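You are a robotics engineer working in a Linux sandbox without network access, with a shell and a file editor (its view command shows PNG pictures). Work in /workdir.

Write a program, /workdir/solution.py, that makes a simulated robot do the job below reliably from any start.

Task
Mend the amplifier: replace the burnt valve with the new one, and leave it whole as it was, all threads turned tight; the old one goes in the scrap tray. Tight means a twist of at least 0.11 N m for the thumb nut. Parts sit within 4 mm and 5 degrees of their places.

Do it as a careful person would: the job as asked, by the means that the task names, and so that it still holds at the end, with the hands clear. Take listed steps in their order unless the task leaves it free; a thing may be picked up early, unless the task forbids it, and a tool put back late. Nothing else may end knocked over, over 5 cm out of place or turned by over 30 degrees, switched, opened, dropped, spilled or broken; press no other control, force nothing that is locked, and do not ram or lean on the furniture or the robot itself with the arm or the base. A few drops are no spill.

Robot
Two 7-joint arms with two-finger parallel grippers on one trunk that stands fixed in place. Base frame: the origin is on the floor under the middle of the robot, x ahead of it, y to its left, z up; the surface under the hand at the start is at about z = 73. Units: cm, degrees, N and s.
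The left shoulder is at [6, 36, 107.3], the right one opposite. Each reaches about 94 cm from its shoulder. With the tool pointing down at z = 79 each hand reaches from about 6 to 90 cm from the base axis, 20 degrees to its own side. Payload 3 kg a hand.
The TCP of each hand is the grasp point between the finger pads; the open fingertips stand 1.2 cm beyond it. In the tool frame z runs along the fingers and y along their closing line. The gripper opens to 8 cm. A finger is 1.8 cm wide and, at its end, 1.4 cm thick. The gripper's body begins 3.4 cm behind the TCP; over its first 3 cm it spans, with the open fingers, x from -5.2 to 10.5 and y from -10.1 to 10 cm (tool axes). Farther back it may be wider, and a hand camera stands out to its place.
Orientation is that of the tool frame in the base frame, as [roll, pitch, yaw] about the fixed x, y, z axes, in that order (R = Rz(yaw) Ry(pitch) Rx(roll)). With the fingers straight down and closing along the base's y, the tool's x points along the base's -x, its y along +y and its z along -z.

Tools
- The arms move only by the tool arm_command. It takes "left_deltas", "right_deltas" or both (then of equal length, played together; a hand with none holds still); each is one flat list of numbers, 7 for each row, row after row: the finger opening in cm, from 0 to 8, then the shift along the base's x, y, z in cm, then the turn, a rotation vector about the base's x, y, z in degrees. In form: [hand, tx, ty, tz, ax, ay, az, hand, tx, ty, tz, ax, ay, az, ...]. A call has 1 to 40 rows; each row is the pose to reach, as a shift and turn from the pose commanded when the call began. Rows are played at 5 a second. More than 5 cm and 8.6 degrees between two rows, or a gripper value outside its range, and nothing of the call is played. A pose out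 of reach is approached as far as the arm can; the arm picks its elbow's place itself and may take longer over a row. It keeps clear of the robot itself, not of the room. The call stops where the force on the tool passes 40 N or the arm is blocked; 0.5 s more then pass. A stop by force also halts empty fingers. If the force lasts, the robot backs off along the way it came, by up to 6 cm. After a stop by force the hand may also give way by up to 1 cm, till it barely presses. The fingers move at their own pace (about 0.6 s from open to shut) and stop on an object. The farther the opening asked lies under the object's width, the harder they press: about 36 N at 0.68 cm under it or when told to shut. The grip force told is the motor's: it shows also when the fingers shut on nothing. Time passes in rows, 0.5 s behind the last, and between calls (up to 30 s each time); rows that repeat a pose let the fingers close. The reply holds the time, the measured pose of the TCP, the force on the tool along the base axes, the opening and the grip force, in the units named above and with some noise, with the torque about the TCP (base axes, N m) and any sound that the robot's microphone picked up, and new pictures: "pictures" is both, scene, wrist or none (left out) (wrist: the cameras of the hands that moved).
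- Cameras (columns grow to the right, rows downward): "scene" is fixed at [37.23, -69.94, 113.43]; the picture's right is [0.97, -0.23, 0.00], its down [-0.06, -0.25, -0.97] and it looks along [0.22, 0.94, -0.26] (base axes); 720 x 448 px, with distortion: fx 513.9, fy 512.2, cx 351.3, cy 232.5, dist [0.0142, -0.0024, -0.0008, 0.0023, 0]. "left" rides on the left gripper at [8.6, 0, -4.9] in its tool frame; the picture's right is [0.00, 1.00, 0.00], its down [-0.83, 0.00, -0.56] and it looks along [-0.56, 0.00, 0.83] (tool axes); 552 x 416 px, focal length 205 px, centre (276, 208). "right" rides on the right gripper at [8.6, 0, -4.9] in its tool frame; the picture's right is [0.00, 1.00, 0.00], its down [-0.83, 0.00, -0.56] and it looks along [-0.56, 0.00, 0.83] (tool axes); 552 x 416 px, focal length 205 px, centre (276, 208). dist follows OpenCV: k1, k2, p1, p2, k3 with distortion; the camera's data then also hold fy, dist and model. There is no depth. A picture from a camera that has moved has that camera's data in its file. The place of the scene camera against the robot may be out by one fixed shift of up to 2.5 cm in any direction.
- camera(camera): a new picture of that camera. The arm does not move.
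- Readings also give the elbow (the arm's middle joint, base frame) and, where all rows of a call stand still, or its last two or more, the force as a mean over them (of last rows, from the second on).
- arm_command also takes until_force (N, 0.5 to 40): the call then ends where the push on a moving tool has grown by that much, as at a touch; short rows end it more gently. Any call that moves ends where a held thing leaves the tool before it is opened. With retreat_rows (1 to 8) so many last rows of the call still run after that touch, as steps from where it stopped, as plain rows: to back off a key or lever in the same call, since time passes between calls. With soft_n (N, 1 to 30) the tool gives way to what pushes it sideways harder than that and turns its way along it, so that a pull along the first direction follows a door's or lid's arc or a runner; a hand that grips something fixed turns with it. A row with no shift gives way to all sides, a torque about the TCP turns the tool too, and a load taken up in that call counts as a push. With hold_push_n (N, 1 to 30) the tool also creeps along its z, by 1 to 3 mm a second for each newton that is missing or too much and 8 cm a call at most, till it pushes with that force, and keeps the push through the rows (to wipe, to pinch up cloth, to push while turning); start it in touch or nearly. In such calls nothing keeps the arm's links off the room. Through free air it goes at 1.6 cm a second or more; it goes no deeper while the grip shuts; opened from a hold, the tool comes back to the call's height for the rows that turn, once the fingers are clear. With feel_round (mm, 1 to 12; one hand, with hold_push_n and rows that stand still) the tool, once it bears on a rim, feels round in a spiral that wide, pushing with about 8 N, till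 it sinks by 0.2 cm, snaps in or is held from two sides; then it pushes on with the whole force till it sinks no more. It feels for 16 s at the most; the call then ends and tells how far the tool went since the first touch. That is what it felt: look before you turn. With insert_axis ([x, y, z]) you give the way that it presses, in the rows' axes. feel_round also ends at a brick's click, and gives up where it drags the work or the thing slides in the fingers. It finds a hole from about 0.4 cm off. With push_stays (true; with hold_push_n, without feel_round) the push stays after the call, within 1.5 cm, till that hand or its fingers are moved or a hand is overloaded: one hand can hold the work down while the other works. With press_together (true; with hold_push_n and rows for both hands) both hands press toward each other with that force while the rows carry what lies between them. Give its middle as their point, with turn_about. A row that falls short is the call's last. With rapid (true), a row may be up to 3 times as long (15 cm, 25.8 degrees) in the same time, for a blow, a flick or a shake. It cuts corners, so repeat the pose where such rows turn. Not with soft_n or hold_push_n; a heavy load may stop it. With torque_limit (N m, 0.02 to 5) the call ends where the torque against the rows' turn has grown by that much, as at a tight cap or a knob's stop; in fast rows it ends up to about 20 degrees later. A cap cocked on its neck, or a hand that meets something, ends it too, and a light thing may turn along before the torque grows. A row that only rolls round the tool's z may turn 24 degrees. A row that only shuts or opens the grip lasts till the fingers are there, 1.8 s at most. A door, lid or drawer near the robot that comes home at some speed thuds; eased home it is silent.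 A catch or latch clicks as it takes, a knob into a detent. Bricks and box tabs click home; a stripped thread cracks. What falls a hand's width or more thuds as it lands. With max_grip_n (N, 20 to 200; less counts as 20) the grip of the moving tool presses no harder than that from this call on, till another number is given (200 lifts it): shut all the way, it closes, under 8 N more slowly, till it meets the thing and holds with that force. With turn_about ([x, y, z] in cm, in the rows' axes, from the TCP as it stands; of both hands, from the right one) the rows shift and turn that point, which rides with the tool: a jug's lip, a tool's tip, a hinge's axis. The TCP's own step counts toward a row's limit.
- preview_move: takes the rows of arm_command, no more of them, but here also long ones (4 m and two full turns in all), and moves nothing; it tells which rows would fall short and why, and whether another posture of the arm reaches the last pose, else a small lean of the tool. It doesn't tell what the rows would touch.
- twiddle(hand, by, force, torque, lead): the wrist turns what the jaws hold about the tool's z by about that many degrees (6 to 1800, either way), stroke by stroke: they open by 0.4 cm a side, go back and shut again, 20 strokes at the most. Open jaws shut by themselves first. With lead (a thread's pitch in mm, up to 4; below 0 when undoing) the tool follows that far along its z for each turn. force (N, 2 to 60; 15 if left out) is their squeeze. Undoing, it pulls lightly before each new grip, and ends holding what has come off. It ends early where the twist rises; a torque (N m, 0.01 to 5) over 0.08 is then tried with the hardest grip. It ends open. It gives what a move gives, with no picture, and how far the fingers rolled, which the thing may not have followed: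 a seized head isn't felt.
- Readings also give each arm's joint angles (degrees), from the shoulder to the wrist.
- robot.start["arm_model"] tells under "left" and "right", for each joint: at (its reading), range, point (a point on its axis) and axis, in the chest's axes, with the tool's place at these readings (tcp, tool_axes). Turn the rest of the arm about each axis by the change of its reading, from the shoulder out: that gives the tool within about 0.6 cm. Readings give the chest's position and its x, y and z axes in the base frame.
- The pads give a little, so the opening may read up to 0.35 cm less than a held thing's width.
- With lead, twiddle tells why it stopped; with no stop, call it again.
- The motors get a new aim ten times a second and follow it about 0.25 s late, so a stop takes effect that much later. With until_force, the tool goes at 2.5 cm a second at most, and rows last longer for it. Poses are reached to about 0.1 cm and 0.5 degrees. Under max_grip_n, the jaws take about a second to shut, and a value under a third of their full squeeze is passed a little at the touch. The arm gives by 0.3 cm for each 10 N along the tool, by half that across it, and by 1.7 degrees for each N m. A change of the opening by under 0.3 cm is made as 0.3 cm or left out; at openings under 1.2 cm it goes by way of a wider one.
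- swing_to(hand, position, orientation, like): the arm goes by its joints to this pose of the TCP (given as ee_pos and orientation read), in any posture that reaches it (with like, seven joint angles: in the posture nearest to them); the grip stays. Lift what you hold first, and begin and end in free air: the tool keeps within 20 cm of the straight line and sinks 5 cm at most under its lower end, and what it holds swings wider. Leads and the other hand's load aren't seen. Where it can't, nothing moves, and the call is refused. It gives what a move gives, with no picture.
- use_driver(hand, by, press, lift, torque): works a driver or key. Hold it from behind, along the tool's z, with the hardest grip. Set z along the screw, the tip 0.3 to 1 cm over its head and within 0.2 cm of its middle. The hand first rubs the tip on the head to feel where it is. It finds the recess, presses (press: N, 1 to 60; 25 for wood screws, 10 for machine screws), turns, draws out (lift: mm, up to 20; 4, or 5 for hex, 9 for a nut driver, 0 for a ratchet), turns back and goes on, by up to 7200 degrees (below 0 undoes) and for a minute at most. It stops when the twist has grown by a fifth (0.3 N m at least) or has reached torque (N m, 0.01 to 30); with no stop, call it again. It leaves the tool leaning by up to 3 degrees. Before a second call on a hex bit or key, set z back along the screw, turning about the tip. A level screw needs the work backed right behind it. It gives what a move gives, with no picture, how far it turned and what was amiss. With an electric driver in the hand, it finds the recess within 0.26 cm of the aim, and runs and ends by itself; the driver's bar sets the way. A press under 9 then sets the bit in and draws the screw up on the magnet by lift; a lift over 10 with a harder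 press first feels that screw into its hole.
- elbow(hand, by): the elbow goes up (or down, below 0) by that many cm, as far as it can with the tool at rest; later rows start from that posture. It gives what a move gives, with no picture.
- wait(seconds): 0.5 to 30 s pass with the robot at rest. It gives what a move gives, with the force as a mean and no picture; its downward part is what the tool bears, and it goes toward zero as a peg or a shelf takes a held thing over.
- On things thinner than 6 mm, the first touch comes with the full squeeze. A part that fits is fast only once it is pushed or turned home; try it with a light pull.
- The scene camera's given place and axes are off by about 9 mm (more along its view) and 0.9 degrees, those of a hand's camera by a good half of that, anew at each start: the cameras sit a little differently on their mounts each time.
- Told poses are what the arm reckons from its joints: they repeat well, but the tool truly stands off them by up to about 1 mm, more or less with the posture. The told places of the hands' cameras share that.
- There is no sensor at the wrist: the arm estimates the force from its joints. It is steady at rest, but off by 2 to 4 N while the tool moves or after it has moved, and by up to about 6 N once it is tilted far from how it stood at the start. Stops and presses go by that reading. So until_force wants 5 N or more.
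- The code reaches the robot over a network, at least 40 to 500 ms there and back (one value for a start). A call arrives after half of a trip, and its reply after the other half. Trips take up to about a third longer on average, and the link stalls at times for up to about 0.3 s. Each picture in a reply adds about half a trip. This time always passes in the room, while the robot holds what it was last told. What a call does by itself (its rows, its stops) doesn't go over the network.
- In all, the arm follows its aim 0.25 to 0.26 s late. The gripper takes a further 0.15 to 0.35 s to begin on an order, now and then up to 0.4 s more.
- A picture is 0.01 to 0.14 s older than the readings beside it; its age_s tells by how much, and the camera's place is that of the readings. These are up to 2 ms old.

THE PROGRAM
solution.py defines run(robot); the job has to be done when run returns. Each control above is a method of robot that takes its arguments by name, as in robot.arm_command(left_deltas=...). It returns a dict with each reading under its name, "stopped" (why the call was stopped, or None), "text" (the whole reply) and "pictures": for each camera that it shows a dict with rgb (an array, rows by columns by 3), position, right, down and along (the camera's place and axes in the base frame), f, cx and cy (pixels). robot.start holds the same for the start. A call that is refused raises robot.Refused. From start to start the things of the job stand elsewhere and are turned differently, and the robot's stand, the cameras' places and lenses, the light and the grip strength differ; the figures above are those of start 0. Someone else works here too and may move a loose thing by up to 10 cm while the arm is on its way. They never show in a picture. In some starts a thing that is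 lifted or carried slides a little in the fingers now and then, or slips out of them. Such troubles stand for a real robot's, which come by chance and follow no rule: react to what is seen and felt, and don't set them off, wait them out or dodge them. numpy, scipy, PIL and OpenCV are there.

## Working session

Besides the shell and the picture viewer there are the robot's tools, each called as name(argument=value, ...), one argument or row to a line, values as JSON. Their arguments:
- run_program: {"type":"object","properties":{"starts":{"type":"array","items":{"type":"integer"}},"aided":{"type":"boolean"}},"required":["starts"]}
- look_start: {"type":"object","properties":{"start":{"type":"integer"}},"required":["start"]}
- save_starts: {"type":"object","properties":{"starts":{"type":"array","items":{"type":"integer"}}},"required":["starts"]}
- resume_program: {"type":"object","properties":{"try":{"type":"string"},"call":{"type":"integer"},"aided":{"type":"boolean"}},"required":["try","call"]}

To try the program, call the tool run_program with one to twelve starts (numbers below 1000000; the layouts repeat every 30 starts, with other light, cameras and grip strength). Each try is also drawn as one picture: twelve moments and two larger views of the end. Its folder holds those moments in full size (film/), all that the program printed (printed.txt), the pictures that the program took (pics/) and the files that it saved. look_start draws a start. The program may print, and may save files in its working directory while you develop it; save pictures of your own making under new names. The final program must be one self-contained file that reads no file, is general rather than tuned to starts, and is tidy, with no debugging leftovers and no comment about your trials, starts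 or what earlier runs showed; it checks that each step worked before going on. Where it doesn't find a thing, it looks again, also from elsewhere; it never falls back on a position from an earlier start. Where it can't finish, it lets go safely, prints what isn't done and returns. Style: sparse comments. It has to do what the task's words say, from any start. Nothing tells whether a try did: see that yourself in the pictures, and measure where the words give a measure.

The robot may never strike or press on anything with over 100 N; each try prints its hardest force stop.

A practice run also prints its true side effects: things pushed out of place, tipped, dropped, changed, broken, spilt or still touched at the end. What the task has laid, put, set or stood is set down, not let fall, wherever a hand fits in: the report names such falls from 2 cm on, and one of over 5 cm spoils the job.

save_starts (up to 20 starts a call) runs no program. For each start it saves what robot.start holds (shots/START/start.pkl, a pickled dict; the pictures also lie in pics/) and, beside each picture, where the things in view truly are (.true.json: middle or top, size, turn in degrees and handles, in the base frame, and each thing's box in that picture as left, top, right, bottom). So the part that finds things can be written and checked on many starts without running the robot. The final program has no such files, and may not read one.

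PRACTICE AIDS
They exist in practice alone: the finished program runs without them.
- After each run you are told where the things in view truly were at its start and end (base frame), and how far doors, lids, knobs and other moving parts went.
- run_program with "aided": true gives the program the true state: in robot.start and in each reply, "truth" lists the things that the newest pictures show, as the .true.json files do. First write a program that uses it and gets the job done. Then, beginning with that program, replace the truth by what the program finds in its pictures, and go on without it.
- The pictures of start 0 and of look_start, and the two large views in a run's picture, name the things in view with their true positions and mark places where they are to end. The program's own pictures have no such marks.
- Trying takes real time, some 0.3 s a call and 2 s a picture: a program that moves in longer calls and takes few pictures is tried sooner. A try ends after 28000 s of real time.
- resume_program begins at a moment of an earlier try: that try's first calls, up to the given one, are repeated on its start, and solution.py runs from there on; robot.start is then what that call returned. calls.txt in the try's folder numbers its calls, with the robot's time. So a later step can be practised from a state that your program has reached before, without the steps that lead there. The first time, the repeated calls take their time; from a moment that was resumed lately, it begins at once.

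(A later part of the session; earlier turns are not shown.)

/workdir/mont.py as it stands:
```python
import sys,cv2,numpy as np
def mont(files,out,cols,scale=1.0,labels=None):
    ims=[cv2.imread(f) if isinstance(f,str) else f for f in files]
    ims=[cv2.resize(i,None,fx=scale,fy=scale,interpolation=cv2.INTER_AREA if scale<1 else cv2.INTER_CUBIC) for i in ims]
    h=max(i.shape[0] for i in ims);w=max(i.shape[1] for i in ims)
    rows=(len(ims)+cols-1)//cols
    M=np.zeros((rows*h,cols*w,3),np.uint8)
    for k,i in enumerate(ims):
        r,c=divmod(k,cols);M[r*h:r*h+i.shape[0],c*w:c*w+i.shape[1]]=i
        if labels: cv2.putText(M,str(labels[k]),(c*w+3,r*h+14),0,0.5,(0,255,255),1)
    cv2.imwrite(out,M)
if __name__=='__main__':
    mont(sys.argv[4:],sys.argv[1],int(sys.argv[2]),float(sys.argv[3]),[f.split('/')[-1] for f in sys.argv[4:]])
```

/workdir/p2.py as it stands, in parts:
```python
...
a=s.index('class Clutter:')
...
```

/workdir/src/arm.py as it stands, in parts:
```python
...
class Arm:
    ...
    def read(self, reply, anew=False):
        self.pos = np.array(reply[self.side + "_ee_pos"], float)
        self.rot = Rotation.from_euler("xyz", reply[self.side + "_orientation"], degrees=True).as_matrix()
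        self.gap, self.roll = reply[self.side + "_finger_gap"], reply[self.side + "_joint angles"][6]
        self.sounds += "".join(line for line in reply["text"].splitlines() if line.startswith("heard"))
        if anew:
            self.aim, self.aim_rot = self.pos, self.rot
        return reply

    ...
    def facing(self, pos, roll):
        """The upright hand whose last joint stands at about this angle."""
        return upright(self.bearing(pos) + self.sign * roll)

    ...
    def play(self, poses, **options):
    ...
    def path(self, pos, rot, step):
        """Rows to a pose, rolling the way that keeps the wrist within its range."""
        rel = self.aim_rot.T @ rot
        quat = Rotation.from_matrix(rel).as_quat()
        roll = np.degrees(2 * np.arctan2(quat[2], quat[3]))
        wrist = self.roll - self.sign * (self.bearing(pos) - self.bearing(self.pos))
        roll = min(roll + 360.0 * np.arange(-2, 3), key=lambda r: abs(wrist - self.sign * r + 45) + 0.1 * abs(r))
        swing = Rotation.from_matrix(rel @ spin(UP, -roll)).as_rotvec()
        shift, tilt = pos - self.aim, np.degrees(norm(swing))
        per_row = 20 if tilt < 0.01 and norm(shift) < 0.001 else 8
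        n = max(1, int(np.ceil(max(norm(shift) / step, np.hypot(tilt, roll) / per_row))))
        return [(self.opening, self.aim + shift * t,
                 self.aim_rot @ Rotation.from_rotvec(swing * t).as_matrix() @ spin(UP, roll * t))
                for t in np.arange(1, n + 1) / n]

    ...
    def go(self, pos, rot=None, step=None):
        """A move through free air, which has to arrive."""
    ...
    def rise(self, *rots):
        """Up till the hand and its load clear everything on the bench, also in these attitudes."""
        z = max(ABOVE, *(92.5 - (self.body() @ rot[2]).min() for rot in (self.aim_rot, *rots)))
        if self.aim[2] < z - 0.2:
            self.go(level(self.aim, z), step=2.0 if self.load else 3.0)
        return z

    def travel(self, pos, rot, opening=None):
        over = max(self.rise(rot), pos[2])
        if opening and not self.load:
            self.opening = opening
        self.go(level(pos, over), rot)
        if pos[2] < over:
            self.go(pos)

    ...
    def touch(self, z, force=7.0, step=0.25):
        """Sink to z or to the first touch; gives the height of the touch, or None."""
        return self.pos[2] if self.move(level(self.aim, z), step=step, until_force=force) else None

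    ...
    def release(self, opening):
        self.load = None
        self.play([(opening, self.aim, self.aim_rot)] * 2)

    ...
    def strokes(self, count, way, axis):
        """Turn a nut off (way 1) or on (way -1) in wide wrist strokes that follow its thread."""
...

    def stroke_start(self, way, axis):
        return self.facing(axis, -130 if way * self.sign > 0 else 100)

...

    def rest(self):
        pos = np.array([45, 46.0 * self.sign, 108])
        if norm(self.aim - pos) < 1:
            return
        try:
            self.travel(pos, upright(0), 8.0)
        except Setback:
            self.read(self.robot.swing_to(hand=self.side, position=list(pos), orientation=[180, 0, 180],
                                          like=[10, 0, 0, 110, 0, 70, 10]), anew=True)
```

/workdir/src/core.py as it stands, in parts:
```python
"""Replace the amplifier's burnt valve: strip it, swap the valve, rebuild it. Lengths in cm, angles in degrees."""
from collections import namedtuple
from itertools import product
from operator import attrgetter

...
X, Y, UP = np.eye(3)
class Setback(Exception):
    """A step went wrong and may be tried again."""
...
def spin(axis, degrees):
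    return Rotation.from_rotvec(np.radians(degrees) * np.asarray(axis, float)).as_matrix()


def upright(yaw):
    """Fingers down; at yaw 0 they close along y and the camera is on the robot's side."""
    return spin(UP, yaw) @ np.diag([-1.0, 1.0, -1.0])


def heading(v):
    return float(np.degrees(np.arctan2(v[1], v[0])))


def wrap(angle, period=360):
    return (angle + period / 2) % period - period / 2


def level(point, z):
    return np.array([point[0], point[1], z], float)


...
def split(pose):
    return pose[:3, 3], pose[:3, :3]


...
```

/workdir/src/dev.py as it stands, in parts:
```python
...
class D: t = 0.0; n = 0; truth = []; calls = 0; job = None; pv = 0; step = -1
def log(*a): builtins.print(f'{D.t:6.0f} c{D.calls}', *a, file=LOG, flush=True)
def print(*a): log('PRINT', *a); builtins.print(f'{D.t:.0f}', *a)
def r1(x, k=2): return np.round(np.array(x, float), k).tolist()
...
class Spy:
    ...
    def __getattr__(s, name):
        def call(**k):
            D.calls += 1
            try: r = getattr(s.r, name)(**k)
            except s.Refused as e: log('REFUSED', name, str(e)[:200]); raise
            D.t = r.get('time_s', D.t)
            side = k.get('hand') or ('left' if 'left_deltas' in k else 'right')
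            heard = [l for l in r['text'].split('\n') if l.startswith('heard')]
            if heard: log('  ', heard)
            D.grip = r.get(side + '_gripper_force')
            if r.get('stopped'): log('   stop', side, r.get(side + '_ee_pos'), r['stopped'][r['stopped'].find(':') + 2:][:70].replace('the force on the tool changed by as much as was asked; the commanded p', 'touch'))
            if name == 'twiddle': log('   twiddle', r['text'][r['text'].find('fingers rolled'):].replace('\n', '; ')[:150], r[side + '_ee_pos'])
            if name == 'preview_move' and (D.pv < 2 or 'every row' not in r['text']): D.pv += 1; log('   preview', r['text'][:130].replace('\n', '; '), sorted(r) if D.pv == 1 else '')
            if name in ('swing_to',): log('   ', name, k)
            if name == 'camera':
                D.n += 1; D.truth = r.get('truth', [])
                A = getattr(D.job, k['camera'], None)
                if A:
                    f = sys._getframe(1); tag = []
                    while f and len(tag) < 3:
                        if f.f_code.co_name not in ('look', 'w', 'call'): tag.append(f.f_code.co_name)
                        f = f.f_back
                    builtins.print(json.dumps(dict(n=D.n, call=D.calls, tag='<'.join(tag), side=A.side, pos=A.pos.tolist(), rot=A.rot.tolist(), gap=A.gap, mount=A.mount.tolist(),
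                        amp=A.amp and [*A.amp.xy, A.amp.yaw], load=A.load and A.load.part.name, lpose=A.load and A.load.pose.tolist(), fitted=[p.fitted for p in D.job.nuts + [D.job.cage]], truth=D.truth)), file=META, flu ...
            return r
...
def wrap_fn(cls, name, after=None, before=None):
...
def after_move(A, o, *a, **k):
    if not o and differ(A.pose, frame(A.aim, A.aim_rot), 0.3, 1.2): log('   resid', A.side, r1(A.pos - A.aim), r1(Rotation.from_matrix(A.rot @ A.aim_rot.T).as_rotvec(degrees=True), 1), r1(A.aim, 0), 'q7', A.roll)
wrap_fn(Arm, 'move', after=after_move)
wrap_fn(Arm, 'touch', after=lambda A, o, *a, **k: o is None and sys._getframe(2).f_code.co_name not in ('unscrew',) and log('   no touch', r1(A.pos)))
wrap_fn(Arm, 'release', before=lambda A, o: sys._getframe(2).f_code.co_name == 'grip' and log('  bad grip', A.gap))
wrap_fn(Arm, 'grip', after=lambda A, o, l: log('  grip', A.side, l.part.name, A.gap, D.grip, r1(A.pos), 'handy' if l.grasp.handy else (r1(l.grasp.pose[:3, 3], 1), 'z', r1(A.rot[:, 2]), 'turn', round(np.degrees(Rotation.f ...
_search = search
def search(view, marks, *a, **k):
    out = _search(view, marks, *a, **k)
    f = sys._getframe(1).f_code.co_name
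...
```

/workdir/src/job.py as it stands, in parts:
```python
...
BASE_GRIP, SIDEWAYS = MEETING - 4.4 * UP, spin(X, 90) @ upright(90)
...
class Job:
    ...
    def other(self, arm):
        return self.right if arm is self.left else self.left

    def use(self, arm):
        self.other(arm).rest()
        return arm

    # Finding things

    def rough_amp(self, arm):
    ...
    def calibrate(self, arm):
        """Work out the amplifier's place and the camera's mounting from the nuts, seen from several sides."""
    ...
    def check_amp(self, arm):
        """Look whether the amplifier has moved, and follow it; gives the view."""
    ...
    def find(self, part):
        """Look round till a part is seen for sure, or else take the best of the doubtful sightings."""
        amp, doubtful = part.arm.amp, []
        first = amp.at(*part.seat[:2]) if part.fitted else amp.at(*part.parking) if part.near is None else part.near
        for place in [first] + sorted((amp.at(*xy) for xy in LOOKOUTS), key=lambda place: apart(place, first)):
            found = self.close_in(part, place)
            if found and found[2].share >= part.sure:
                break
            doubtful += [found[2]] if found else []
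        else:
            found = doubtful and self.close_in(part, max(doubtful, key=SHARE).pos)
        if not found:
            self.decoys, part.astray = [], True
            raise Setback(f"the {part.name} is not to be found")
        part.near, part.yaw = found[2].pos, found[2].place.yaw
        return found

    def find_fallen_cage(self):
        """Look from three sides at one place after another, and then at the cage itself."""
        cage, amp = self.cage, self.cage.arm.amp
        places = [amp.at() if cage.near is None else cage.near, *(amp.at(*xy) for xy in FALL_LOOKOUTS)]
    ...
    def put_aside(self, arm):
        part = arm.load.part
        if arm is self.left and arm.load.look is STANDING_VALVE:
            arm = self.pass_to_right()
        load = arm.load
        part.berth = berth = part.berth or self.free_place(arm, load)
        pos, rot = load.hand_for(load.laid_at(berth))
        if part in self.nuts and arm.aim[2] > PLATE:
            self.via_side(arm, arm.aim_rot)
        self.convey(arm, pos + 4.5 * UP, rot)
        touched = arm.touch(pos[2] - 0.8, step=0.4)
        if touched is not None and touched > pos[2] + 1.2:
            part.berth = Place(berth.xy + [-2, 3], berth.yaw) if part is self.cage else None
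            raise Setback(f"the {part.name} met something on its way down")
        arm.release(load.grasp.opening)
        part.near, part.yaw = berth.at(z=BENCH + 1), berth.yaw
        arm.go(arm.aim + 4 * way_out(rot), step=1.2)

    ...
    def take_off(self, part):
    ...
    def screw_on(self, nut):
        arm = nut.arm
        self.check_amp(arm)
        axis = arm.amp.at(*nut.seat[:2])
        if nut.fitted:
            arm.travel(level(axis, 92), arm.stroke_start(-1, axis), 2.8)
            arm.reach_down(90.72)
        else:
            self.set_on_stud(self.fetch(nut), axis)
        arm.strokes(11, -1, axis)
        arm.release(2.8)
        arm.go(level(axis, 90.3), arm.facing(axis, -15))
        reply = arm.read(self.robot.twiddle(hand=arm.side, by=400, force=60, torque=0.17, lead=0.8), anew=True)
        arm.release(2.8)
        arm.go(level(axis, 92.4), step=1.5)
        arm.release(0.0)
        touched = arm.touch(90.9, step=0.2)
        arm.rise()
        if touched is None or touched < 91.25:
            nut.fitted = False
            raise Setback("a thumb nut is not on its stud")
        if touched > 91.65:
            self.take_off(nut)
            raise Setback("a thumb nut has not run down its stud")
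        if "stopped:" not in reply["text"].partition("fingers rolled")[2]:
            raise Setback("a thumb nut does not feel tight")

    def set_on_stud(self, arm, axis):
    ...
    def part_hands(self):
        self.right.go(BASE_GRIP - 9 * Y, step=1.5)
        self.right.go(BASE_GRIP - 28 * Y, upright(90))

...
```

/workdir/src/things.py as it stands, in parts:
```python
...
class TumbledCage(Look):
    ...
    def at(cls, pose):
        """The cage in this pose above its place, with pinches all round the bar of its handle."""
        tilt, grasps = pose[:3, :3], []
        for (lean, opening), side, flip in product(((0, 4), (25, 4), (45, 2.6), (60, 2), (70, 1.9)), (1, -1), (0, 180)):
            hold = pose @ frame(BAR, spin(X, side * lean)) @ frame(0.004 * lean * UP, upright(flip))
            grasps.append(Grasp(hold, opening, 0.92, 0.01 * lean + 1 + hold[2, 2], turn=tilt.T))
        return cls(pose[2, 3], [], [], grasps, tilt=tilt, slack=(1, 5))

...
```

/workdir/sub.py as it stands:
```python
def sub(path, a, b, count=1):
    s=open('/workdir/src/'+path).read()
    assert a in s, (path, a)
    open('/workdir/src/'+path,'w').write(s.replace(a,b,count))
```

```bash
cd /workdir && awk '/STEP 2 /,/STEP 4/' runs/040_start32/log.txt | cut -c1-260; awk '/STEP 8/,/STEP 10/' runs/040_start32/log.txt | cut -c1-200; ls runs/040_start32/film; python3 - <<'E'
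import json,numpy as np
for l in open('/workdir/runs/040_start32/meta.jsonl'):
    m=json.loads(l)
    if m['side']=='right' and m['n'] in (16,19,82,89): print(m['n'],m['pos'],np.round(m['rot'],3).tolist(),m['amp'])
E
```

```text
    38 c30 STEP 2 thumb nut
    43 c33    preview every row is in reach ['every row is in reach', 'pictures', 'stopped', 'text', 'truth']
    43 c33   #15 berth [47.7, -13.4] 45.0
    45 c35   #16 check_amp [-0.04, 0.04] -0.1 alike 0.79
   121 c54   grip right thumb nut 1.85 35.2 [61.41, 0.31, 90.81] handy
   134 c61    stop right [47.62, -13.42, 74.66] touch
   137 c63 STEP 3 thumb nut
   141 c67    preview every row is in reach 
   141 c68   #18 berth [42.1, -15.0] 45.0
   143 c70   #19 check_amp [0.09, -0.14] 0.2 alike 0.79
   219 c89   grip right thumb nut 1.89 35.3 [55.84, 0.26, 90.84] handy
   233 c96    stop right [42.12, -15.01, 74.42] the force on the tool passed its limit at 40 N (the readings are from 
   236 c98 STEP 4 thumb nut
   505 c212 STEP 8 burnt valve
   510 c215   #37 check_amp [-0.02, -0.02] -0.1 alike 0.74
   518 c219   grip left burnt valve 2.9 34.5 [58.54, 4.42, 85.55] ([0.0, 0.0, 6.6], 'z', [-0.0, 0.0, -1.0], 'turn', 0)
   521 c220    ['heard: pop']
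   536 c226   grip right burnt valve 3.08 35.3 [45.04, 0.01, 97.6] handy
   553 c234   #38 find right TRAY [68.27, -14.01, 76.2] yaw -89.1 share 0.55 | err [-0.03, -0.01] z 74.6 yaw -90.0 tilt 0
   560 c237   #39 again TRAY [68.22, -14.0, 76.2] yaw -90.0 share 0.62 | err [-0.08, 0.0] z 74.6 yaw -90.0 tilt 0
   564 c238    no touch [68.25, -16.1, 74.69]
   572 c243   #40 find right TRAY [68.26, -14.15, 76.2] yaw -89.4 share 0.74 | err [-0.04, -0.15] z 74.6 yaw -89.0 tilt 0
   572 c243 STEP 9 new valve
   579 c246   #41 check_amp [-0.02, 0.0] -0.2 alike 0.75
   585 c249   #42 find right VALVE [44.03, -8.0, 74.55] yaw 207.6 share 0.64 | err [-0.07, -0.1] z 74.5 yaw 129.0 tilt 92
   587 c253    preview right hand would fall short: row 9, 10 (row 9: joint 2, 7 at its end (1 is at the shoulder); short by 0.2 cm and 6.0 degrees; anot 
   587 c254   #43 berth [40.1, -5.0] 0.0
   590 c257   #44 again VALVE [44.11, -8.01, 74.55] yaw 207.8 share 0.39 | err [0.01, -0.11] z 74.5 yaw 129.0 tilt 92
   592 c259   #45 again VALVE [44.56, -7.93, 74.55] yaw 205.8 share 0.41 | err [0.46, -0.03] z 74.5 yaw 129.0 tilt 92
   596 c261   grip right new valve 2.77 33.7 [44.07, -8.0, 74.54] ([0.0, 0.0, 1.6], 'z', [-0.0, -0.0, -1.0], 'turn', 0)
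   606 c265    stop right [40.14, -4.96, 74.6] touch
   617 c270   #46 find right VALVE [40.36, -5.1, 74.55] yaw -0.3 share 0.58 | err [0.06, -0.2] z 74.5 yaw -80.0 tilt 92
   620 c274   #47 again VALVE [40.22, -5.18, 74.55] yaw -0.3 share 0.59 | err [-0.08, -0.28] z 74.5 yaw -80.0 tilt 92
   622 c276   #48 again VALVE [40.24, -5.17, 74.55] yaw -0.8 share 0.56 | err [-0.06, -0.27] z 74.5 yaw -80.0 tilt 92
   626 c278   grip right new valve 3.08 35.0 [38.11, -5.2, 74.51] handy
   646 c287   grip left new valve 2.86 35.1 [44.98, 0.1, 101.97] ([0.0, 0.0, 6.6], 'z', [0.0, -0.01, -1.0], 'turn', 0)
   666 c296    stop left [58.57, 4.43, 85.73] touch
   671 c300   grip left new valve 2.86 35.0 [58.45, 4.45, 85.62] ([0.0, 0.0, 6.6], 'z', [-0.01, -0.0, -1.0], 'turn', 0)
   674 c301    ['heard: snap']
   674 c301    stop left [58.58, 4.42, 85.44] touch
   685 c307    stop left [58.48, 4.42, 88.91] touch
   686 c308 STEP 10 valve damper
00_0s.png
01_58s.png
02_95s.png
03_149s.png
04_222s.png
05_358s.png
06_505s.png
07_730s.png
08_853s.png
09_1061s.png
10_1245s.png
11_1456s.png
16 [58.53, 9.09, 96.97] [[-1.0, 0.0, 0.002], [0.0, 1.0, -0.0], [-0.002, -0.0, -1.0]] [58.55262946227724, 9.082982017022918, 0.34190071600633576]
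19 [58.62, 9.05, 96.99] [[-1.0, -0.0, -0.002], [0.0, 1.0, -0.003], [0.002, -0.003, -1.0]] [58.55262946227724, 9.082982017022918, 0.34190071600633576]
82 [58.52, 9.1, 96.97] [[-1.0, -0.003, 0.003], [-0.003, 1.0, 0.002], [-0.003, 0.002, -1.0]] [58.55262946227724, 9.082982017022918, 0.34190071600633576]
89 [58.54, 9.07, 96.98] [[-1.0, -0.005, 0.0], [-0.005, 1.0, -0.003], [0.0, -0.003, -1.0]] [58.55262946227724, 9.082982017022918, 0.34190071600633576]
```

View /workdir/runs/040_start32/film.png

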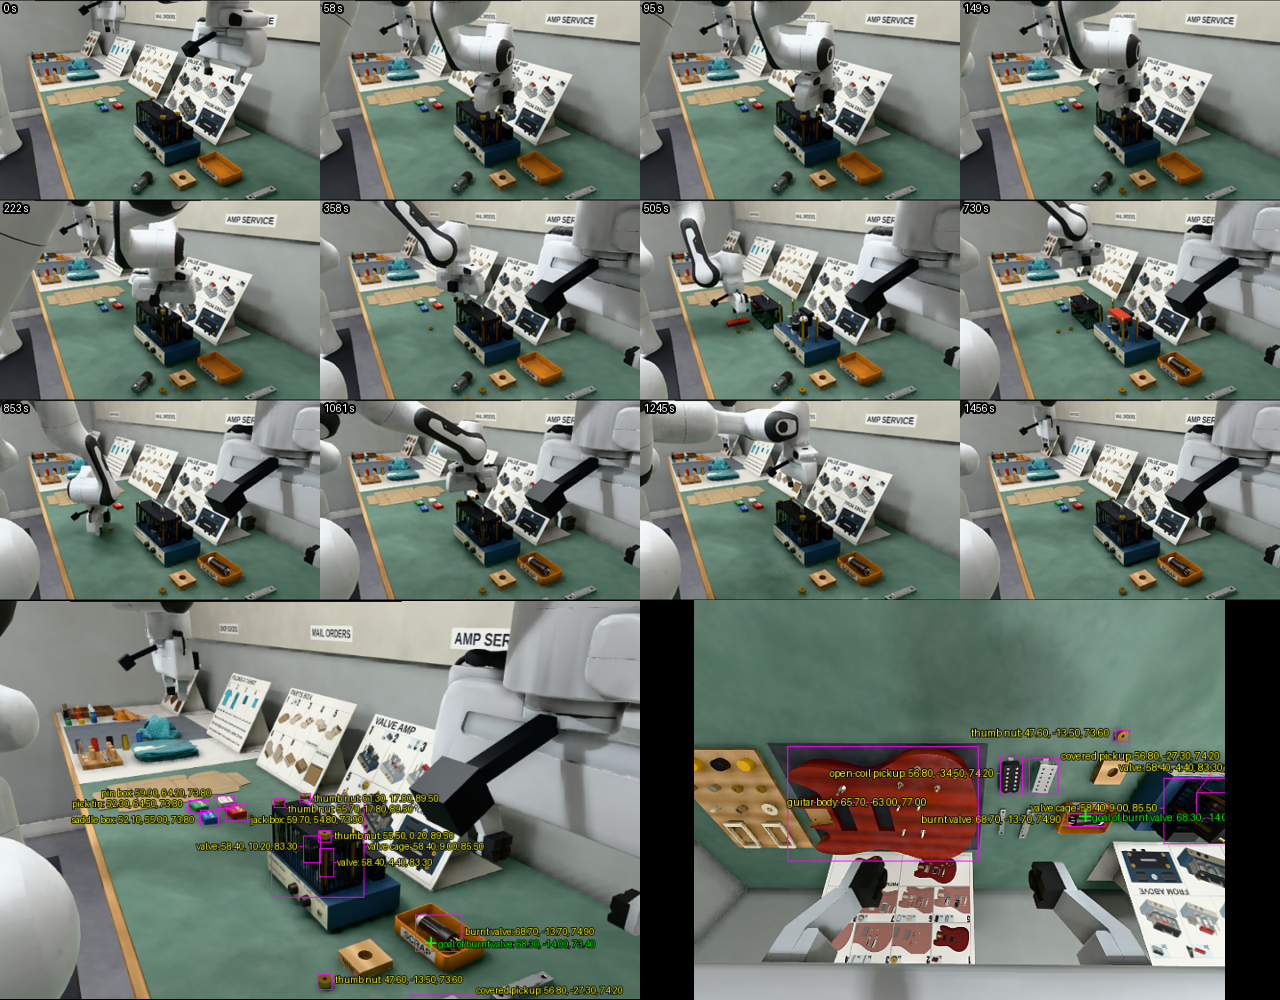

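```bash
cd /workdir && python3 - <<'E'
import glob,re
from mont import mont
F=[];T=[]
for s in range(31,43):
    fs=sorted(glob.glob(f'runs/040_start{s}/film/*.png'))
    F.append(fs[10]);T.append(f'{s} '+fs[10].split('/')[-1])
mont(F,'v/a.png',4,0.55,T)
E
grep -c "swing_to" runs/040_start*/log.txt; grep -h "preview" runs/040_start*/log.txt | grep -v "every row" | cut -c1-170
```

```text
runs/040_start31/log.txt:0
runs/040_start32/log.txt:0
runs/040_start33/log.txt:0
runs/040_start34/log.txt:0
runs/040_start35/log.txt:0
runs/040_start36/log.txt:0
runs/040_start37/log.txt:0
runs/040_start38/log.txt:0
runs/040_start39/log.txt:0
runs/040_start40/log.txt:0
runs/040_start41/log.txt:0
runs/040_start42/log.txt:0
   587 c253    preview right hand would fall short: row 9, 10 (row 9: joint 2, 7 at its end (1 is at the shoulder); short by 0.2 cm and 6.0 degrees; anot 
   585 c257    preview right hand would fall short: row 13, 14 (row 13: joint 2, 7 at its end (1 is at the shoulder); short by 0.2 cm and 20.0 degrees; a 
   607 c257    preview right hand would fall short: row 13, 14, 15 (row 13: joint 2, 7 at its end (1 is at the shoulder); short by 0.2 cm and 37.0 degree 
```

View /workdir/v/a.png

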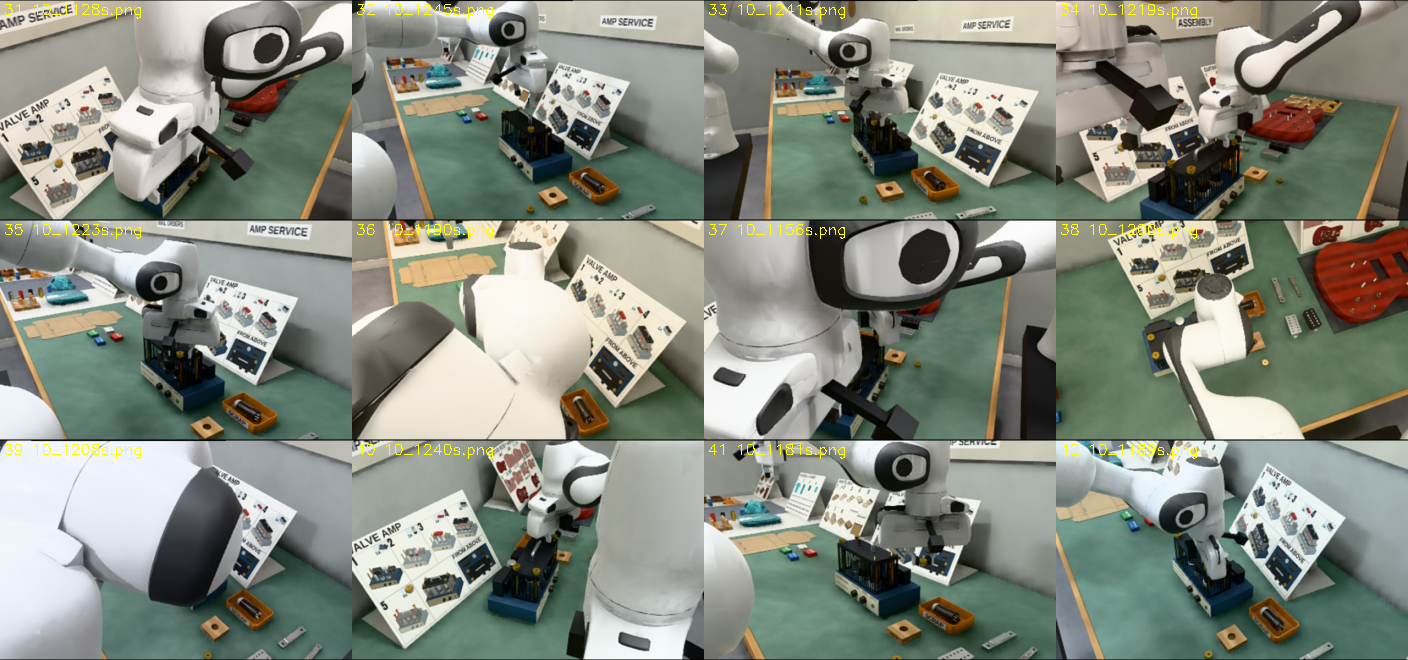

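```bash
cd /workdir && for d in runs/040_start* runs/029_start*; do echo -n "${d:5}: "; awk '/STEP 2 /,/STEP 6/' $d/log.txt | grep "stop" | sed -E 's/.*stop (l|r)[a-z]* \[[^,]*, [^,]*, ([0-9.]*)\] (.{5}).*/\1\2\/\3/' | tr '\n' ' '; echo -n " | "; grep -A2 "hold  pose \[0.0, 0.0, 0.54" $d/log.txt | grep "stop" | sed -E 's/.*stop (l|r)[a-z]* \[[^,]*, [^,]*, ([0-9.]*)\] (.{5}).*/\1\2/' | tr '\n' ' '; echo; done
```

```text
040_start31:     44 c33    preview every row is in reach ['every row is in reach', 'pictures', 'stopped', 'text', 'truth'] r74.39/touch r74.43/touch l74.42/touch l74.43/touch  | l90.8 l90.34 l90.77 l90.28 r90.81 r90.35 r90.77 r90.28 
040_start32:     43 c33    preview every row is in reach ['every row is in reach', 'pictures', 'stopped', 'text', 'truth'] r74.66/touch r74.42/the f l74.38/touch l74.42/touch  | l91.16 l91.14 l90.8 l90.35 l90.81 l90.35 r91.21 r90.69 
040_start33:     50 c33    preview every row is in reach ['every row is in reach', 'pictures', 'stopped', 'text', 'truth'] r74.39/touch r74.4/touch l74.44/touch l74.39/touch  | l90.83 l90.28 l90.81 l90.3 r90.86 r90.33 r90.75 r90.36 
040_start34:     52 c33    preview every row is in reach ['every row is in reach', 'pictures', 'stopped', 'text', 'truth'] r74.45/touch r74.45/touch l74.39/touch l74.47/touch  | l90.82 l90.3 l90.81 l90.31 r90.8 r90.32 r90.77 r90.29 
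040_start35:     44 c33    preview every row is in reach ['every row is in reach', 'pictures', 'stopped', 'text', 'truth'] r74.43/touch r74.38/touch l74.46/touch l74.4/touch  | l90.8 l90.34 l90.77 l90.37 r90.79 r90.37 r90.74 r90.33 
040_start36:     51 c33    preview every row is in reach ['every row is in reach', 'pictures', 'stopped', 'text', 'truth'] r74.46/touch r74.4/touch l74.45/touch l74.41/touch  | l90.79 l90.32 l90.83 l90.31 r90.75 r90.31 r90.81 r90.28 
040_start37:     42 c33    preview every row is in reach ['every row is in reach', 'pictures', 'stopped', 'text', 'truth'] r74.34/touch r74.42/touch l74.37/touch l74.42/touch  | l90.83 l90.34 l90.75 l90.33 r91.32 r90.84 r91.31 r90.81 
040_start38:     48 c33    preview every row is in reach ['every row is in reach', 'pictures', 'stopped', 'text', 'truth'] r74.39/touch r74.45/touch l74.43/touch l74.4/touch  | l91.27 l90.79 l90.79 l90.28 r90.8 r90.31 r91.22 r90.8 
040_start39:     45 c33    preview every row is in reach ['every row is in reach', 'pictures', 'stopped', 'text', 'truth'] r74.42/touch r74.41/touch l74.41/touch l78.83/the h  | l90.84 l90.31 l90.81 l90.27 r90.77 r90.37 r90.78 r90.33 
040_start40:     53 c33    preview every row is in reach ['every row is in reach', 'pictures', 'stopped', 'text', 'truth'] r74.5/touch r74.36/touch l74.42/touch l74.42/touch  | l90.82 l90.34 l90.8 l90.28 r90.85 r90.29 r90.77 r90.35 
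040_start41:     43 c33    preview every row is in reach ['every row is in reach', 'pictures', 'stopped', 'text', 'truth'] r74.43/touch r74.43/touch l74.41/touch l74.33/touch  | l90.84 l90.36 l90.87 l90.35 r91.34 r90.83 r90.85 r90.32 
040_start42:     45 c33    preview every row is in reach ['every row is in reach', 'pictures', 'stopped', 'text', 'truth'] r74.39/touch r74.42/touch l74.37/touch l74.43/touch  | l90.79 l90.27 l90.84 l90.31 r90.77 r90.35 r91.27 r90.78 
029_start14:     56 c33    preview every row is in reach ['every row is in reach', 'pictures', 'stopped', 'text', 'truth'] r74.47/touch r74.41/touch l74.44/touch l74.39/touch  | l90.8 l90.33 l90.78 l90.34 r90.81 r90.37 r90.81 r90.3 
029_start15:     47 c33    preview every row is in reach ['every row is in reach', 'pictures', 'stopped', 'text', 'truth'] r74.46/touch r74.42/touch l74.35/touch l74.45/touch  | l90.79 l90.3 l90.86 l90.3 r90.82 r90.33 r90.76 r90.33 
029_start16:     50 c33    preview every row is in reach ['every row is in reach', 'pictures', 'stopped', 'text', 'truth'] r74.43/touch r74.46/touch l74.44/touch l74.43/touch  | l90.78 l90.32 l90.81 l90.3 r90.82 r90.28 r90.82 r90.26 
029_start17:     44 c33    preview every row is in reach ['every row is in reach', 'pictures', 'stopped', 'text', 'truth'] r74.44/touch r74.42/touch l74.41/touch l74.47/touch  | l90.72 l90.36 l90.84 l90.29 r90.82 r90.24 r90.79 r90.3 
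029_start18:     44 c33    preview every row is in reach ['every row is in reach', 'pictures', 'stopped', 'text', 'truth'] r74.46/touch r74.41/touch l74.4/touch l74.41/touch  | l90.82 l90.3 l90.84 l90.34 r90.77 r90.36 r90.83 r90.32 
029_start20:     42 c33    preview every row is in reach ['every row is in reach', 'pictures', 'stopped', 'text', 'truth'] r74.42/touch r74.41/touch l74.41/touch l74.41/touch  | l90.88 l90.33 l90.88 l90.28 r90.78 r90.34 r90.77 r90.34 
029_start21:     54 c33    preview every row is in reach ['every row is in reach', 'pictures', 'stopped', 'text', 'truth'] r74.45/touch r74.4/touch l74.43/touch l74.46/touch  | l90.84 l90.32 l91.26 l90.8 r90.74 r90.34 r90.76 r90.29 
029_start22:     46 c33    preview every row is in reach ['every row is in reach', 'pictures', 'stopped', 'text', 'truth'] r74.44/touch r74.41/touch l74.44/touch l74.42/touch  | l90.83 l90.39 l90.76 l90.31 r90.8 r90.34 
```

```bash
cd /workdir && python3 - <<'E'
from sub import sub
sub('arm.py','''        self.gap, self.roll = reply[self.side + "_finger_gap"], reply[self.side + "_joint angles"][6]
''','''        self.gap, self.joints = reply[self.side + "_finger_gap"], reply[self.side + "_joint angles"]
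''')
sub('arm.py','wrist = self.roll - ','wrist = self.joints[6] - ')
sub('dev.py',"'q7', A.roll)","'q', A.joints)")
sub('dev.py',"gap=A.gap, mount","gap=A.gap, q=A.joints, mount")
E
cat > e16.py <<'E'

def experiment(robot):
    job = Job(robot)
    A = job.right
    wrap_fn(Arm, 'go', after=lambda A, o, *a, **k: A.side == 'right' and log('      go', r1(A.pos, 0), A.joints))
    job.calibrate(job.left)
    job.calibrate(A)
    axis = A.amp.at(*job.nuts[2].seat[:2])
    def probe(tag):
        A.travel(level(axis, 92.4), A.facing(axis, -15)); A.release(0.0)
        a = A.touch(90.5, step=0.2); q = A.joints
        A.travel(A.amp.at(-11, -23, 76), upright(45))
        b = A.touch(73.5, step=0.2)
        log('PROBE', tag, a, b, q, A.joints)
        A.rise()
    probe('after calibration')
    A.rest()
    A.read(robot.swing_to(hand='right', position=[45, -46, 108], orientation=[180, 0, 180], like=[10, 0, 0, 110, 0, 70, 10]), anew=True)
    log('swung', A.joints)
    probe('after swing')
    A.rest()
    A.go(BASE_GRIP - 12 * Y, SIDEWAYS); A.go(BASE_GRIP); job.part_hands()
    probe('after hand-over')
    A.rest()
    A.read(robot.swing_to(hand='right', position=[45, -46, 108], orientation=[180, 0, 180], like=[10, 0, 0, 110, 0, 70, 10]), anew=True)
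    log('swung', A.joints)
    probe('after swing')
E
./b.sh dev e16.py
```

```text
1762 solution.py
```

run_program(
  starts=[32,33],
  aided=true,
)

```text
start 32: the program ran to its end; ended at 130 s after 75 calls; force stops 0; side effects: none; picture: runs/043_start32/film.png
truly, at the start (base frame, cm): valve cage middle [58.6, 9.0, 85.5], turned -90.0 degrees; valve middle [58.6, 10.2, 83.3], turned -90.0 degrees; valve middle [44.1, -7.9, 74.5], turned 129.0 degrees; thumb nut middle [55.8, 17.8, 89.5], turned -90.0 degrees; thumb nut middle [61.4, 17.8, 89.5], turned -90.0 degrees; thumb nut middle [55.8, 0.2, 89.5], turned -90.0 degrees; thumb nut middle [61.4, 0.2, 89.5], turned -90.0 degrees; burnt valve middle [58.6, 4.4, 83.3], turned -90.0 degrees; scrap top [68.3, -14.0, 73.4], turned -90.0 degrees; covered pickup middle [56.8, -27.3, 74.2], turned -94.0 degrees; valve holder middle [55.3, -12.5, 73.9], turned -90.0 degrees; scrap tray middle [68.3, -14.0, 74.6], turned -90.0 degrees; open-coil pickup middle [56.8, -34.5, 74.2], turned -87.0 degrees; tailpiece middle [71.3, -28.0, 73.7], turned -93.0 degrees; guitar bridge middle [70.8, -34.5, 73.6], turned -86.0 degrees; valve amp middle [61.1, 9.0, 81.4], turned -90.0 degrees
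truly, at the end (base frame, cm): valve cage middle [58.6, 9.0, 85.5], turned -90.0 degrees; valve middle [58.6, 10.2, 83.3], turned -90.0 degrees; valve middle [44.1, -7.9, 74.5], turned 129.0 degrees; thumb nut middle [55.8, 17.8, 89.5], turned -90.0 degrees; thumb nut middle [61.4, 17.8, 89.5], turned -90.0 degrees; thumb nut middle [55.8, 0.2, 89.5], turned -90.0 degrees; thumb nut middle [61.4, 0.2, 89.5], turned -90.0 degrees; burnt valve middle [58.6, 4.4, 83.3], turned -90.0 degrees; scrap top [68.3, -14.0, 73.4], turned -90.0 degrees; valve holder middle [55.3, -12.5, 73.9], turned -90.0 degrees; covered pickup middle [56.8, -27.3, 74.2], turned -94.0 degrees; scrap tray middle [68.3, -14.0, 74.6], turned -90.0 degrees; open-coil pickup middle [56.8, -34.5, 74.2], turned -87.0 degrees; valve amp middle [61.1, 9.0, 81.4], turned -90.0 degrees; tailpiece middle [71.3, -28.0, 73.7], turned -93.0 degrees; saddle box middle [52.1, 55.0, 73.8], turned -94.0 degrees
truly, parts that move: brown parts box right side turns from 90 (shut) to 0 (open) degrees: 0 at the start, 0 to 0 on the way, 0 at the end

start 33: the program ran to its end; ended at 147 s after 75 calls; force stops 1, the hardest at 40 N; side effects: none; picture: runs/043_start33/film.png
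truly, at the start (base frame, cm): valve cage middle [58.6, 9.0, 85.5], turned -90.0 degrees; valve middle [58.6, 10.2, 83.3], turned -90.0 degrees; valve middle [38.2, -0.2, 74.5], turned 176.0 degrees; thumb nut middle [55.8, 17.8, 89.5], turned -90.0 degrees; thumb nut middle [61.4, 17.8, 89.5], turned -90.0 degrees; thumb nut middle [55.8, 0.2, 89.5], turned -90.0 degrees; thumb nut middle [61.4, 0.2, 89.5], turned -90.0 degrees; burnt valve middle [58.6, 4.4, 83.3], turned -90.0 degrees; scrap top [68.3, -14.0, 73.4], turned -90.0 degrees; covered pickup middle [56.8, -27.3, 74.2], turned -94.0 degrees; open-coil pickup middle [56.8, -34.5, 74.2], turned -87.0 degrees; scrap tray middle [68.3, -14.0, 74.6], turned -90.0 degrees; tailpiece middle [71.3, -28.0, 73.7], turned -93.0 degrees; valve holder middle [55.3, -12.5, 73.9], turned -90.0 degrees; guitar bridge middle [70.8, -34.5, 73.6], turned -86.0 degrees; valve amp middle [61.1, 9.0, 81.4], turned -90.0 degrees
truly, at the end (base frame, cm): valve cage middle [58.6, 9.0, 85.5], turned -90.0 degrees; valve middle [58.6, 10.2, 83.3], turned -90.0 degrees; valve middle [38.2, -0.2, 74.5], turned 176.0 degrees; thumb nut middle [55.8, 17.8, 89.5], turned -90.0 degrees; thumb nut middle [61.4, 17.8, 89.5], turned -90.0 degrees; thumb nut middle [55.8, 0.2, 89.5], turned -90.0 degrees; thumb nut middle [61.4, 0.2, 89.5], turned -90.0 degrees; burnt valve middle [58.6, 4.4, 83.3], turned -90.0 degrees; scrap top [68.3, -14.0, 73.4], turned -90.0 degrees; valve holder middle [55.3, -12.5, 73.9], turned -90.0 degrees; covered pickup middle [56.8, -27.3, 74.2], turned -94.0 degrees; scrap tray middle [68.3, -14.0, 74.6], turned -90.0 degrees; open-coil pickup middle [56.8, -34.5, 74.2], turned -87.0 degrees; valve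 amp middle [61.1, 9.0, 81.4], turned -90.0 degrees; tailpiece middle [71.3, -28.0, 73.7], turned -93.0 degrees; saddle box middle [52.1, 55.0, 73.8], turned -94.0 degrees
truly, parts that move: brown parts box right side turns from 90 (shut) to 0 (open) degrees: 0 at the start, 0 to 0 on the way, 0 at the end
```

```bash
cd /workdir && cut -c7-150 runs/043_start32/log.txt | grep -v stop; grep "PROBE\|swung" runs/043_start33/log.txt
```

```text
 c1       go [45.0, -46.0, 108.0] [-1.8, -26.6, -11.6, 143.8, -5.9, 62.3, -9.7]
 c3   #1 rough_amp [-3.87, 3.81] 0.0 alike 0.88
 c15   mount [0.37, -3.92, -9.32, 0.44, 0.17, 0.16] amp [58.57, 9.02, -0.06] [58.6, 9.0, 85.5]
 c17       go [52.0, 9.0, 110.0] [24.0, 16.9, 23.4, 93.5, -6.9, 71.0, 48.8]
 c18   #8 rough_amp [-3.2, 4.13] 0.0 alike 0.87
 c19       go [45.0, -17.0, 106.0] [13.0, -19.7, 12.6, 140.9, 4.9, 58.4, 22.4]
 c21       go [45.0, -1.0, 106.0] [18.2, -3.8, 23.7, 124.4, 1.7, 59.1, 41.0]
 c23       go [59.0, 3.0, 98.0] [22.5, 24.6, 16.0, 99.4, -7.7, 57.2, 100.0]
 c25       go [59.0, 3.0, 98.0] [13.7, 26.0, 26.2, 99.4, -13.5, 57.6, 28.5]
 c27       go [59.0, 3.0, 98.0] [4.5, 28.8, 37.3, 99.0, -20.2, 59.0, -42.7]
 c29       go [59.0, 3.0, 98.0] [-5.9, 34.3, 50.7, 98.2, -29.5, 62.0, -112.3]
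 c30   mount [0.0, -4.58, -9.76, 0.55, -0.11, 0.34] amp [58.57, 9.08, 0.08] [58.6, 9.0, 85.5]
 c31       go [56.0, 0.0, 96.0] [6.4, 21.6, 31.9, 110.5, -14.4, 51.8, -5.3]
 c32       go [56.0, 0.0, 92.0] [7.6, 24.8, 30.4, 111.6, -16.8, 47.9, -3.9]
 c35       go [56.0, 0.0, 96.0] [6.7, 21.4, 31.6, 110.7, -14.2, 51.8, -5.5]
 c36       go [48.0, -14.0, 96.0] [-2.6, -4.3, 30.6, 141.1, 3.5, 42.4, -19.8]
 c37       go [48.0, -14.0, 76.0] [7.5, 27.6, 15.8, 139.2, -26.7, 15.8, 2.3]
 c38 PROBE after calibration 91.5 74.32 [7.9, 25.7, 30.0, 111.8, -17.3, 47.0, -3.6] [9.4, 30.3, 13.5, 138.1, -28.3, 14.0, 3.6]
 c39       go [48.0, -14.0, 96.0] [-3.3, -4.2, 31.3, 141.0, 3.3, 42.8, -19.6]
 c40       go [45.0, -46.0, 108.0] [-24.2, -26.1, 9.0, 143.6, 4.3, 62.4, -17.8]
 c41     swing_to {'hand': 'right', 'position': [45, -46, 108], 'orientation': [180, 0, 180], 'like': [10, 0, 0, 110, 0, 70, 10]}
 c41 swung [-24.1, -26.1, 9.0, 143.6, 4.3, 62.3, -17.8]
 c42       go [56.0, 0.0, 96.0] [6.4, 21.4, 32.0, 110.7, -14.4, 51.6, -5.6]
 c43       go [56.0, 0.0, 92.0] [7.5, 24.7, 30.5, 111.8, -16.8, 47.6, -4.0]
 c46       go [56.0, 0.0, 96.0] [6.7, 21.3, 31.6, 110.8, -14.2, 51.5, -5.7]
 c47       go [48.0, -14.0, 96.0] [-2.8, -4.1, 30.8, 140.8, 3.2, 42.9, -19.7]
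 c48       go [48.0, -14.0, 76.0] [7.2, 27.6, 16.1, 139.2, -26.8, 16.1, 2.2]
 c49 PROBE after swing 91.54 74.3 [7.9, 25.6, 30.0, 111.9, -17.3, 46.7, -3.7] [9.2, 30.3, 13.7, 138.1, -28.5, 14.2, 3.6]
 c50       go [48.0, -14.0, 96.0] [-3.5, -4.3, 31.6, 140.8, 3.3, 43.1, -19.7]
 c51       go [45.0, -46.0, 108.0] [-24.4, -26.1, 9.2, 143.6, 4.4, 62.4, -18.0]
 c52       go [45.0, -12.0, 98.0] [10.9, 7.9, -5.6, 148.3, 95.4, 88.3, -156.1]
 c53       go [45.0, -0.0, 98.0] [19.6, 11.5, 3.8, 142.6, 111.0, 79.3, -156.1]
 c54       go [45.0, -9.0, 98.0] [12.5, 8.3, -2.5, 147.6, 99.5, 86.1, -156.0]
 c55       go [45.0, -28.0, 98.0] [-2.4, -18.4, 14.4, 153.4, 6.3, 44.3, -83.3]
 c56       go [56.0, 0.0, 96.0] [11.9, 20.5, 26.0, 110.5, -11.8, 51.7, -7.1]
 c57       go [56.0, 0.0, 92.0] [12.5, 23.7, 25.0, 111.8, -13.5, 47.1, -6.1]
 c60       go [56.0, 0.0, 96.0] [11.8, 20.4, 26.0, 110.8, -11.4, 51.2, -7.5]
 c61       go [48.0, -14.0, 96.0] [3.8, -4.0, 24.2, 141.1, 2.4, 42.5, -18.9]
 c62       go [48.0, -14.0, 76.0] [11.5, 27.0, 12.5, 139.6, -21.9, 14.9, -1.1]
 c63 PROBE after hand-over 91.53 74.31 [12.8, 24.6, 24.7, 112.0, -14.0, 46.2, -5.8] [13.2, 29.8, 10.5, 138.7, -23.2, 13.0, 0.0]
 c64       go [48.0, -14.0, 96.0] [2.7, -4.1, 25.3, 141.1, 2.5, 42.7, -18.9]
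 c65       go [45.0, -46.0, 108.0] [-17.5, -25.7, 2.9, 143.6, 1.4, 62.3, -15.4]
 c66     swing_to {'hand': 'right', 'position': [45, -46, 108], 'orientation': [180, 0, 180], 'like': [10, 0, 0, 110, 0, 70, 10]}
 c66 swung [-21.3, -25.9, 6.4, 143.6, 3.1, 62.3, -16.9]
 c67       go [56.0, 0.0, 96.0] [6.5, 21.7, 31.9, 110.3, -14.1, 52.1, -5.8]
 c68       go [56.0, 0.0, 92.0] [7.7, 24.6, 30.3, 111.8, -16.7, 47.6, -4.1]
 c71       go [56.0, 0.0, 96.0] [6.8, 21.3, 31.4, 110.7, -14.1, 51.4, -5.8]
 c72       go [48.0, -14.0, 96.0] [-2.5, -4.2, 30.5, 141.1, 3.2, 42.5, -19.6]
 c73       go [48.0, -14.0, 76.0] [7.5, 27.6, 15.7, 139.2, -26.8, 15.7, 2.3]
 c74 PROBE after swing 91.53 74.3 [8.0, 25.6, 29.8, 111.9, -17.3, 46.6, -3.8] [9.5, 30.3, 13.3, 138.3, -28.4, 13.7, 3.7]
 c75       go [48.0, -14.0, 96.0] [-3.3, -4.3, 31.3, 141.0, 3.4, 42.7, -19.7]
 c75 END cpu 2
    63 c38 PROBE after calibration 91.41 74.22 [5.7, 26.3, 32.4, 111.8, -18.8, 46.9, -2.9] [7.9, 30.6, 14.5, 138.0, -31.9, 14.2, 6.7]
    70 c41 swung [-22.5, -25.9, 7.5, 143.5, 3.6, 62.5, -17.3]
    88 c49 PROBE after swing 91.44 74.24 [8.9, 25.5, 28.8, 111.9, -16.2, 46.4, -4.4] [10.6, 30.2, 12.4, 138.5, -28.0, 13.2, 3.5]
   121 c63 PROBE after hand-over 91.41 74.23 [13.7, 24.7, 23.7, 111.7, -13.4, 46.6, -6.3] [14.4, 29.8, 9.4, 138.9, -23.3, 12.1, 0.6]
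   127 c66 swung [-21.6, -26.1, 6.7, 143.8, 3.3, 62.1, -17.1]
   144 c74 PROBE after swing 91.42 74.23 [7.8, 25.8, 30.1, 111.8, -17.4, 46.8, -3.4] [9.4, 30.4, 13.5, 138.2, -29.2, 14.0, 4.5]
```

```bash
cd /workdir && python3 - <<'E'
from sub import sub
sub('arm.py','''    def rest(self):
        pos = np.array([45, 46.0 * self.sign, 108])
        if norm(self.aim - pos) < 1:
            return
        try:
            self.travel(pos, upright(0), 8.0)
        except Setback:
            self.read(self.robot.swing_to(hand=self.side, position=list(pos), orientation=[180, 0, 180],
                                          like=[10, 0, 0, 110, 0, 70, 10]), anew=True)
''','''    def contorted(self):
        """Whether the upper arm has rolled far from the posture that the camera was calibrated in."""
        return abs(self.joints[2] - 15) > 60

    def rest(self):
        pos = np.array([45, 46.0 * self.sign, 108])
        with suppress(Setback):
            if norm(self.aim - pos) > 1:
                self.travel(pos, upright(0), 8.0)
        if norm(self.pos - pos) > 1 or self.contorted():
            self.read(self.robot.swing_to(hand=self.side, position=list(pos), orientation=[180, 0, 180],
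                                          like=[-20, -25, 5, 140, 0, 60, -15]), anew=True)
''')
sub('core.py','from collections import namedtuple\n','from collections import namedtuple\nfrom contextlib import suppress\n')
sub('job.py','''        self.other(arm).rest()
        return arm
''','''        self.other(arm).rest()
        if arm.contorted() and not arm.load:
            arm.rest()
        return arm
''')
sub('job.py','''        arm.strokes(11, -1, axis)
        arm.release(2.8)
        arm.go(level(axis, 90.3), arm.facing(axis, -15))
        reply = arm.read(self.robot.twiddle(hand=arm.side, by=400, force=60, torque=0.17, lead=0.8), anew=True)
        arm.release(2.8)
        arm.go(level(axis, 92.4), step=1.5)
        arm.release(0.0)
        touched = arm.touch(90.9, step=0.2)
        arm.rise()
        if touched is None or touched < 91.25:
            nut.fitted = False
            raise Setback("a thumb nut is not on its stud")
        if touched > 91.65:
            self.take_off(nut)
            raise Setback("a thumb nut has not run down its stud")
        if "stopped:" not in reply["text"].partition("fingers rolled")[2]:
            raise Setback("a thumb nut does not feel tight")
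''','''        arm.strokes(10, -1, axis)
        tight = any(arm.firm_stroke(axis) for _ in range(3))
        nut.fitted = arm.gap > 1.6
        arm.release(2.8)
        if not nut.fitted:
            raise Setback("a thumb nut is not on its stud")
        arm.go(level(axis, 92.4), step=1.5)
        arm.release(0.0)
        if all((arm.touch(91.2, step=0.2) or 0) > 91.7 for _ in range(2)):
            self.take_off(nut)
            raise Setback("a thumb nut has not run down its stud")
        arm.rise()
        if not tight:
            raise Setback("a thumb nut does not feel tight")
''')
sub('arm.py','''    def stroke_start(self, way, axis):''','''    def firm_stroke(self, axis):
        """One more stroke that tightens a nut; tells whether the twist rose well past what counts as tight."""
        self.release(2.8)
        self.go(level(axis, 90.3), self.stroke_start(-1, axis))
        self.play([(1.1, self.aim, self.aim_rot)] * 3)
        rows = [(1.1, self.aim, self.aim_rot @ spin(UP, roll)) for roll in np.arange(7, 225, 7)]
        return "torque" in (self.play(rows, torque_limit=0.25)["stopped"] or "")

    def stroke_start(self, way, axis):''')
sub('job.py','''        part.near, part.yaw = found[2].pos, found[2].place.yaw
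        return found
''','''        part.near, part.yaw = found[2].pos, found[2].place.yaw
        if part in self.nuts and norm(part.near - amp.at(*part.seat[:2], 89.9)) < 0.8:
            part.fitted = True
            raise Setback("a thumb nut is on its stud after all")
        return found
''')
sub('job.py','touched = arm.touch(pos[2] - 0.8, step=0.4)','touched = arm.touch(pos[2] - 0.8, step=0.3)')
sub('dev.py',"wrap_fn(Arm, 'move', after=after_move)","""wrap_fn(Arm, 'move', after=after_move)
def after_go(A, o, *a, **k):
    c = A.contorted()
    if c != getattr(A, 'was', False): log('   POSTURE', A.side, c, r1(A.pos, 0), A.joints)
    A.was = c
wrap_fn(Arm, 'play', after=after_go)
wrap_fn(Arm, 'firm_stroke', after=lambda A, o, ax: log('  firm', o, 'after', round(wrap(heading(A.stroke_start(-1, ax)[:, 1]) - heading(A.rot[:, 1]) - 150) + 150), 'gap', A.gap, 'grip', D.grip))""")
E
cat >> src/dev.py <<'E'
_finish = Job.finish
def finish(self):
    if self.right.amp and D.truth: self.check_amp(self.right); log('  NUTS', [(t['yaw'], t['centre'][2]) for t in D.truth if t['name'] == 'thumb nut'])
    _finish(self)
Job.finish = finish
E
python3 rs.py 040_start32:243
```

```text
1762 solution.py
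```

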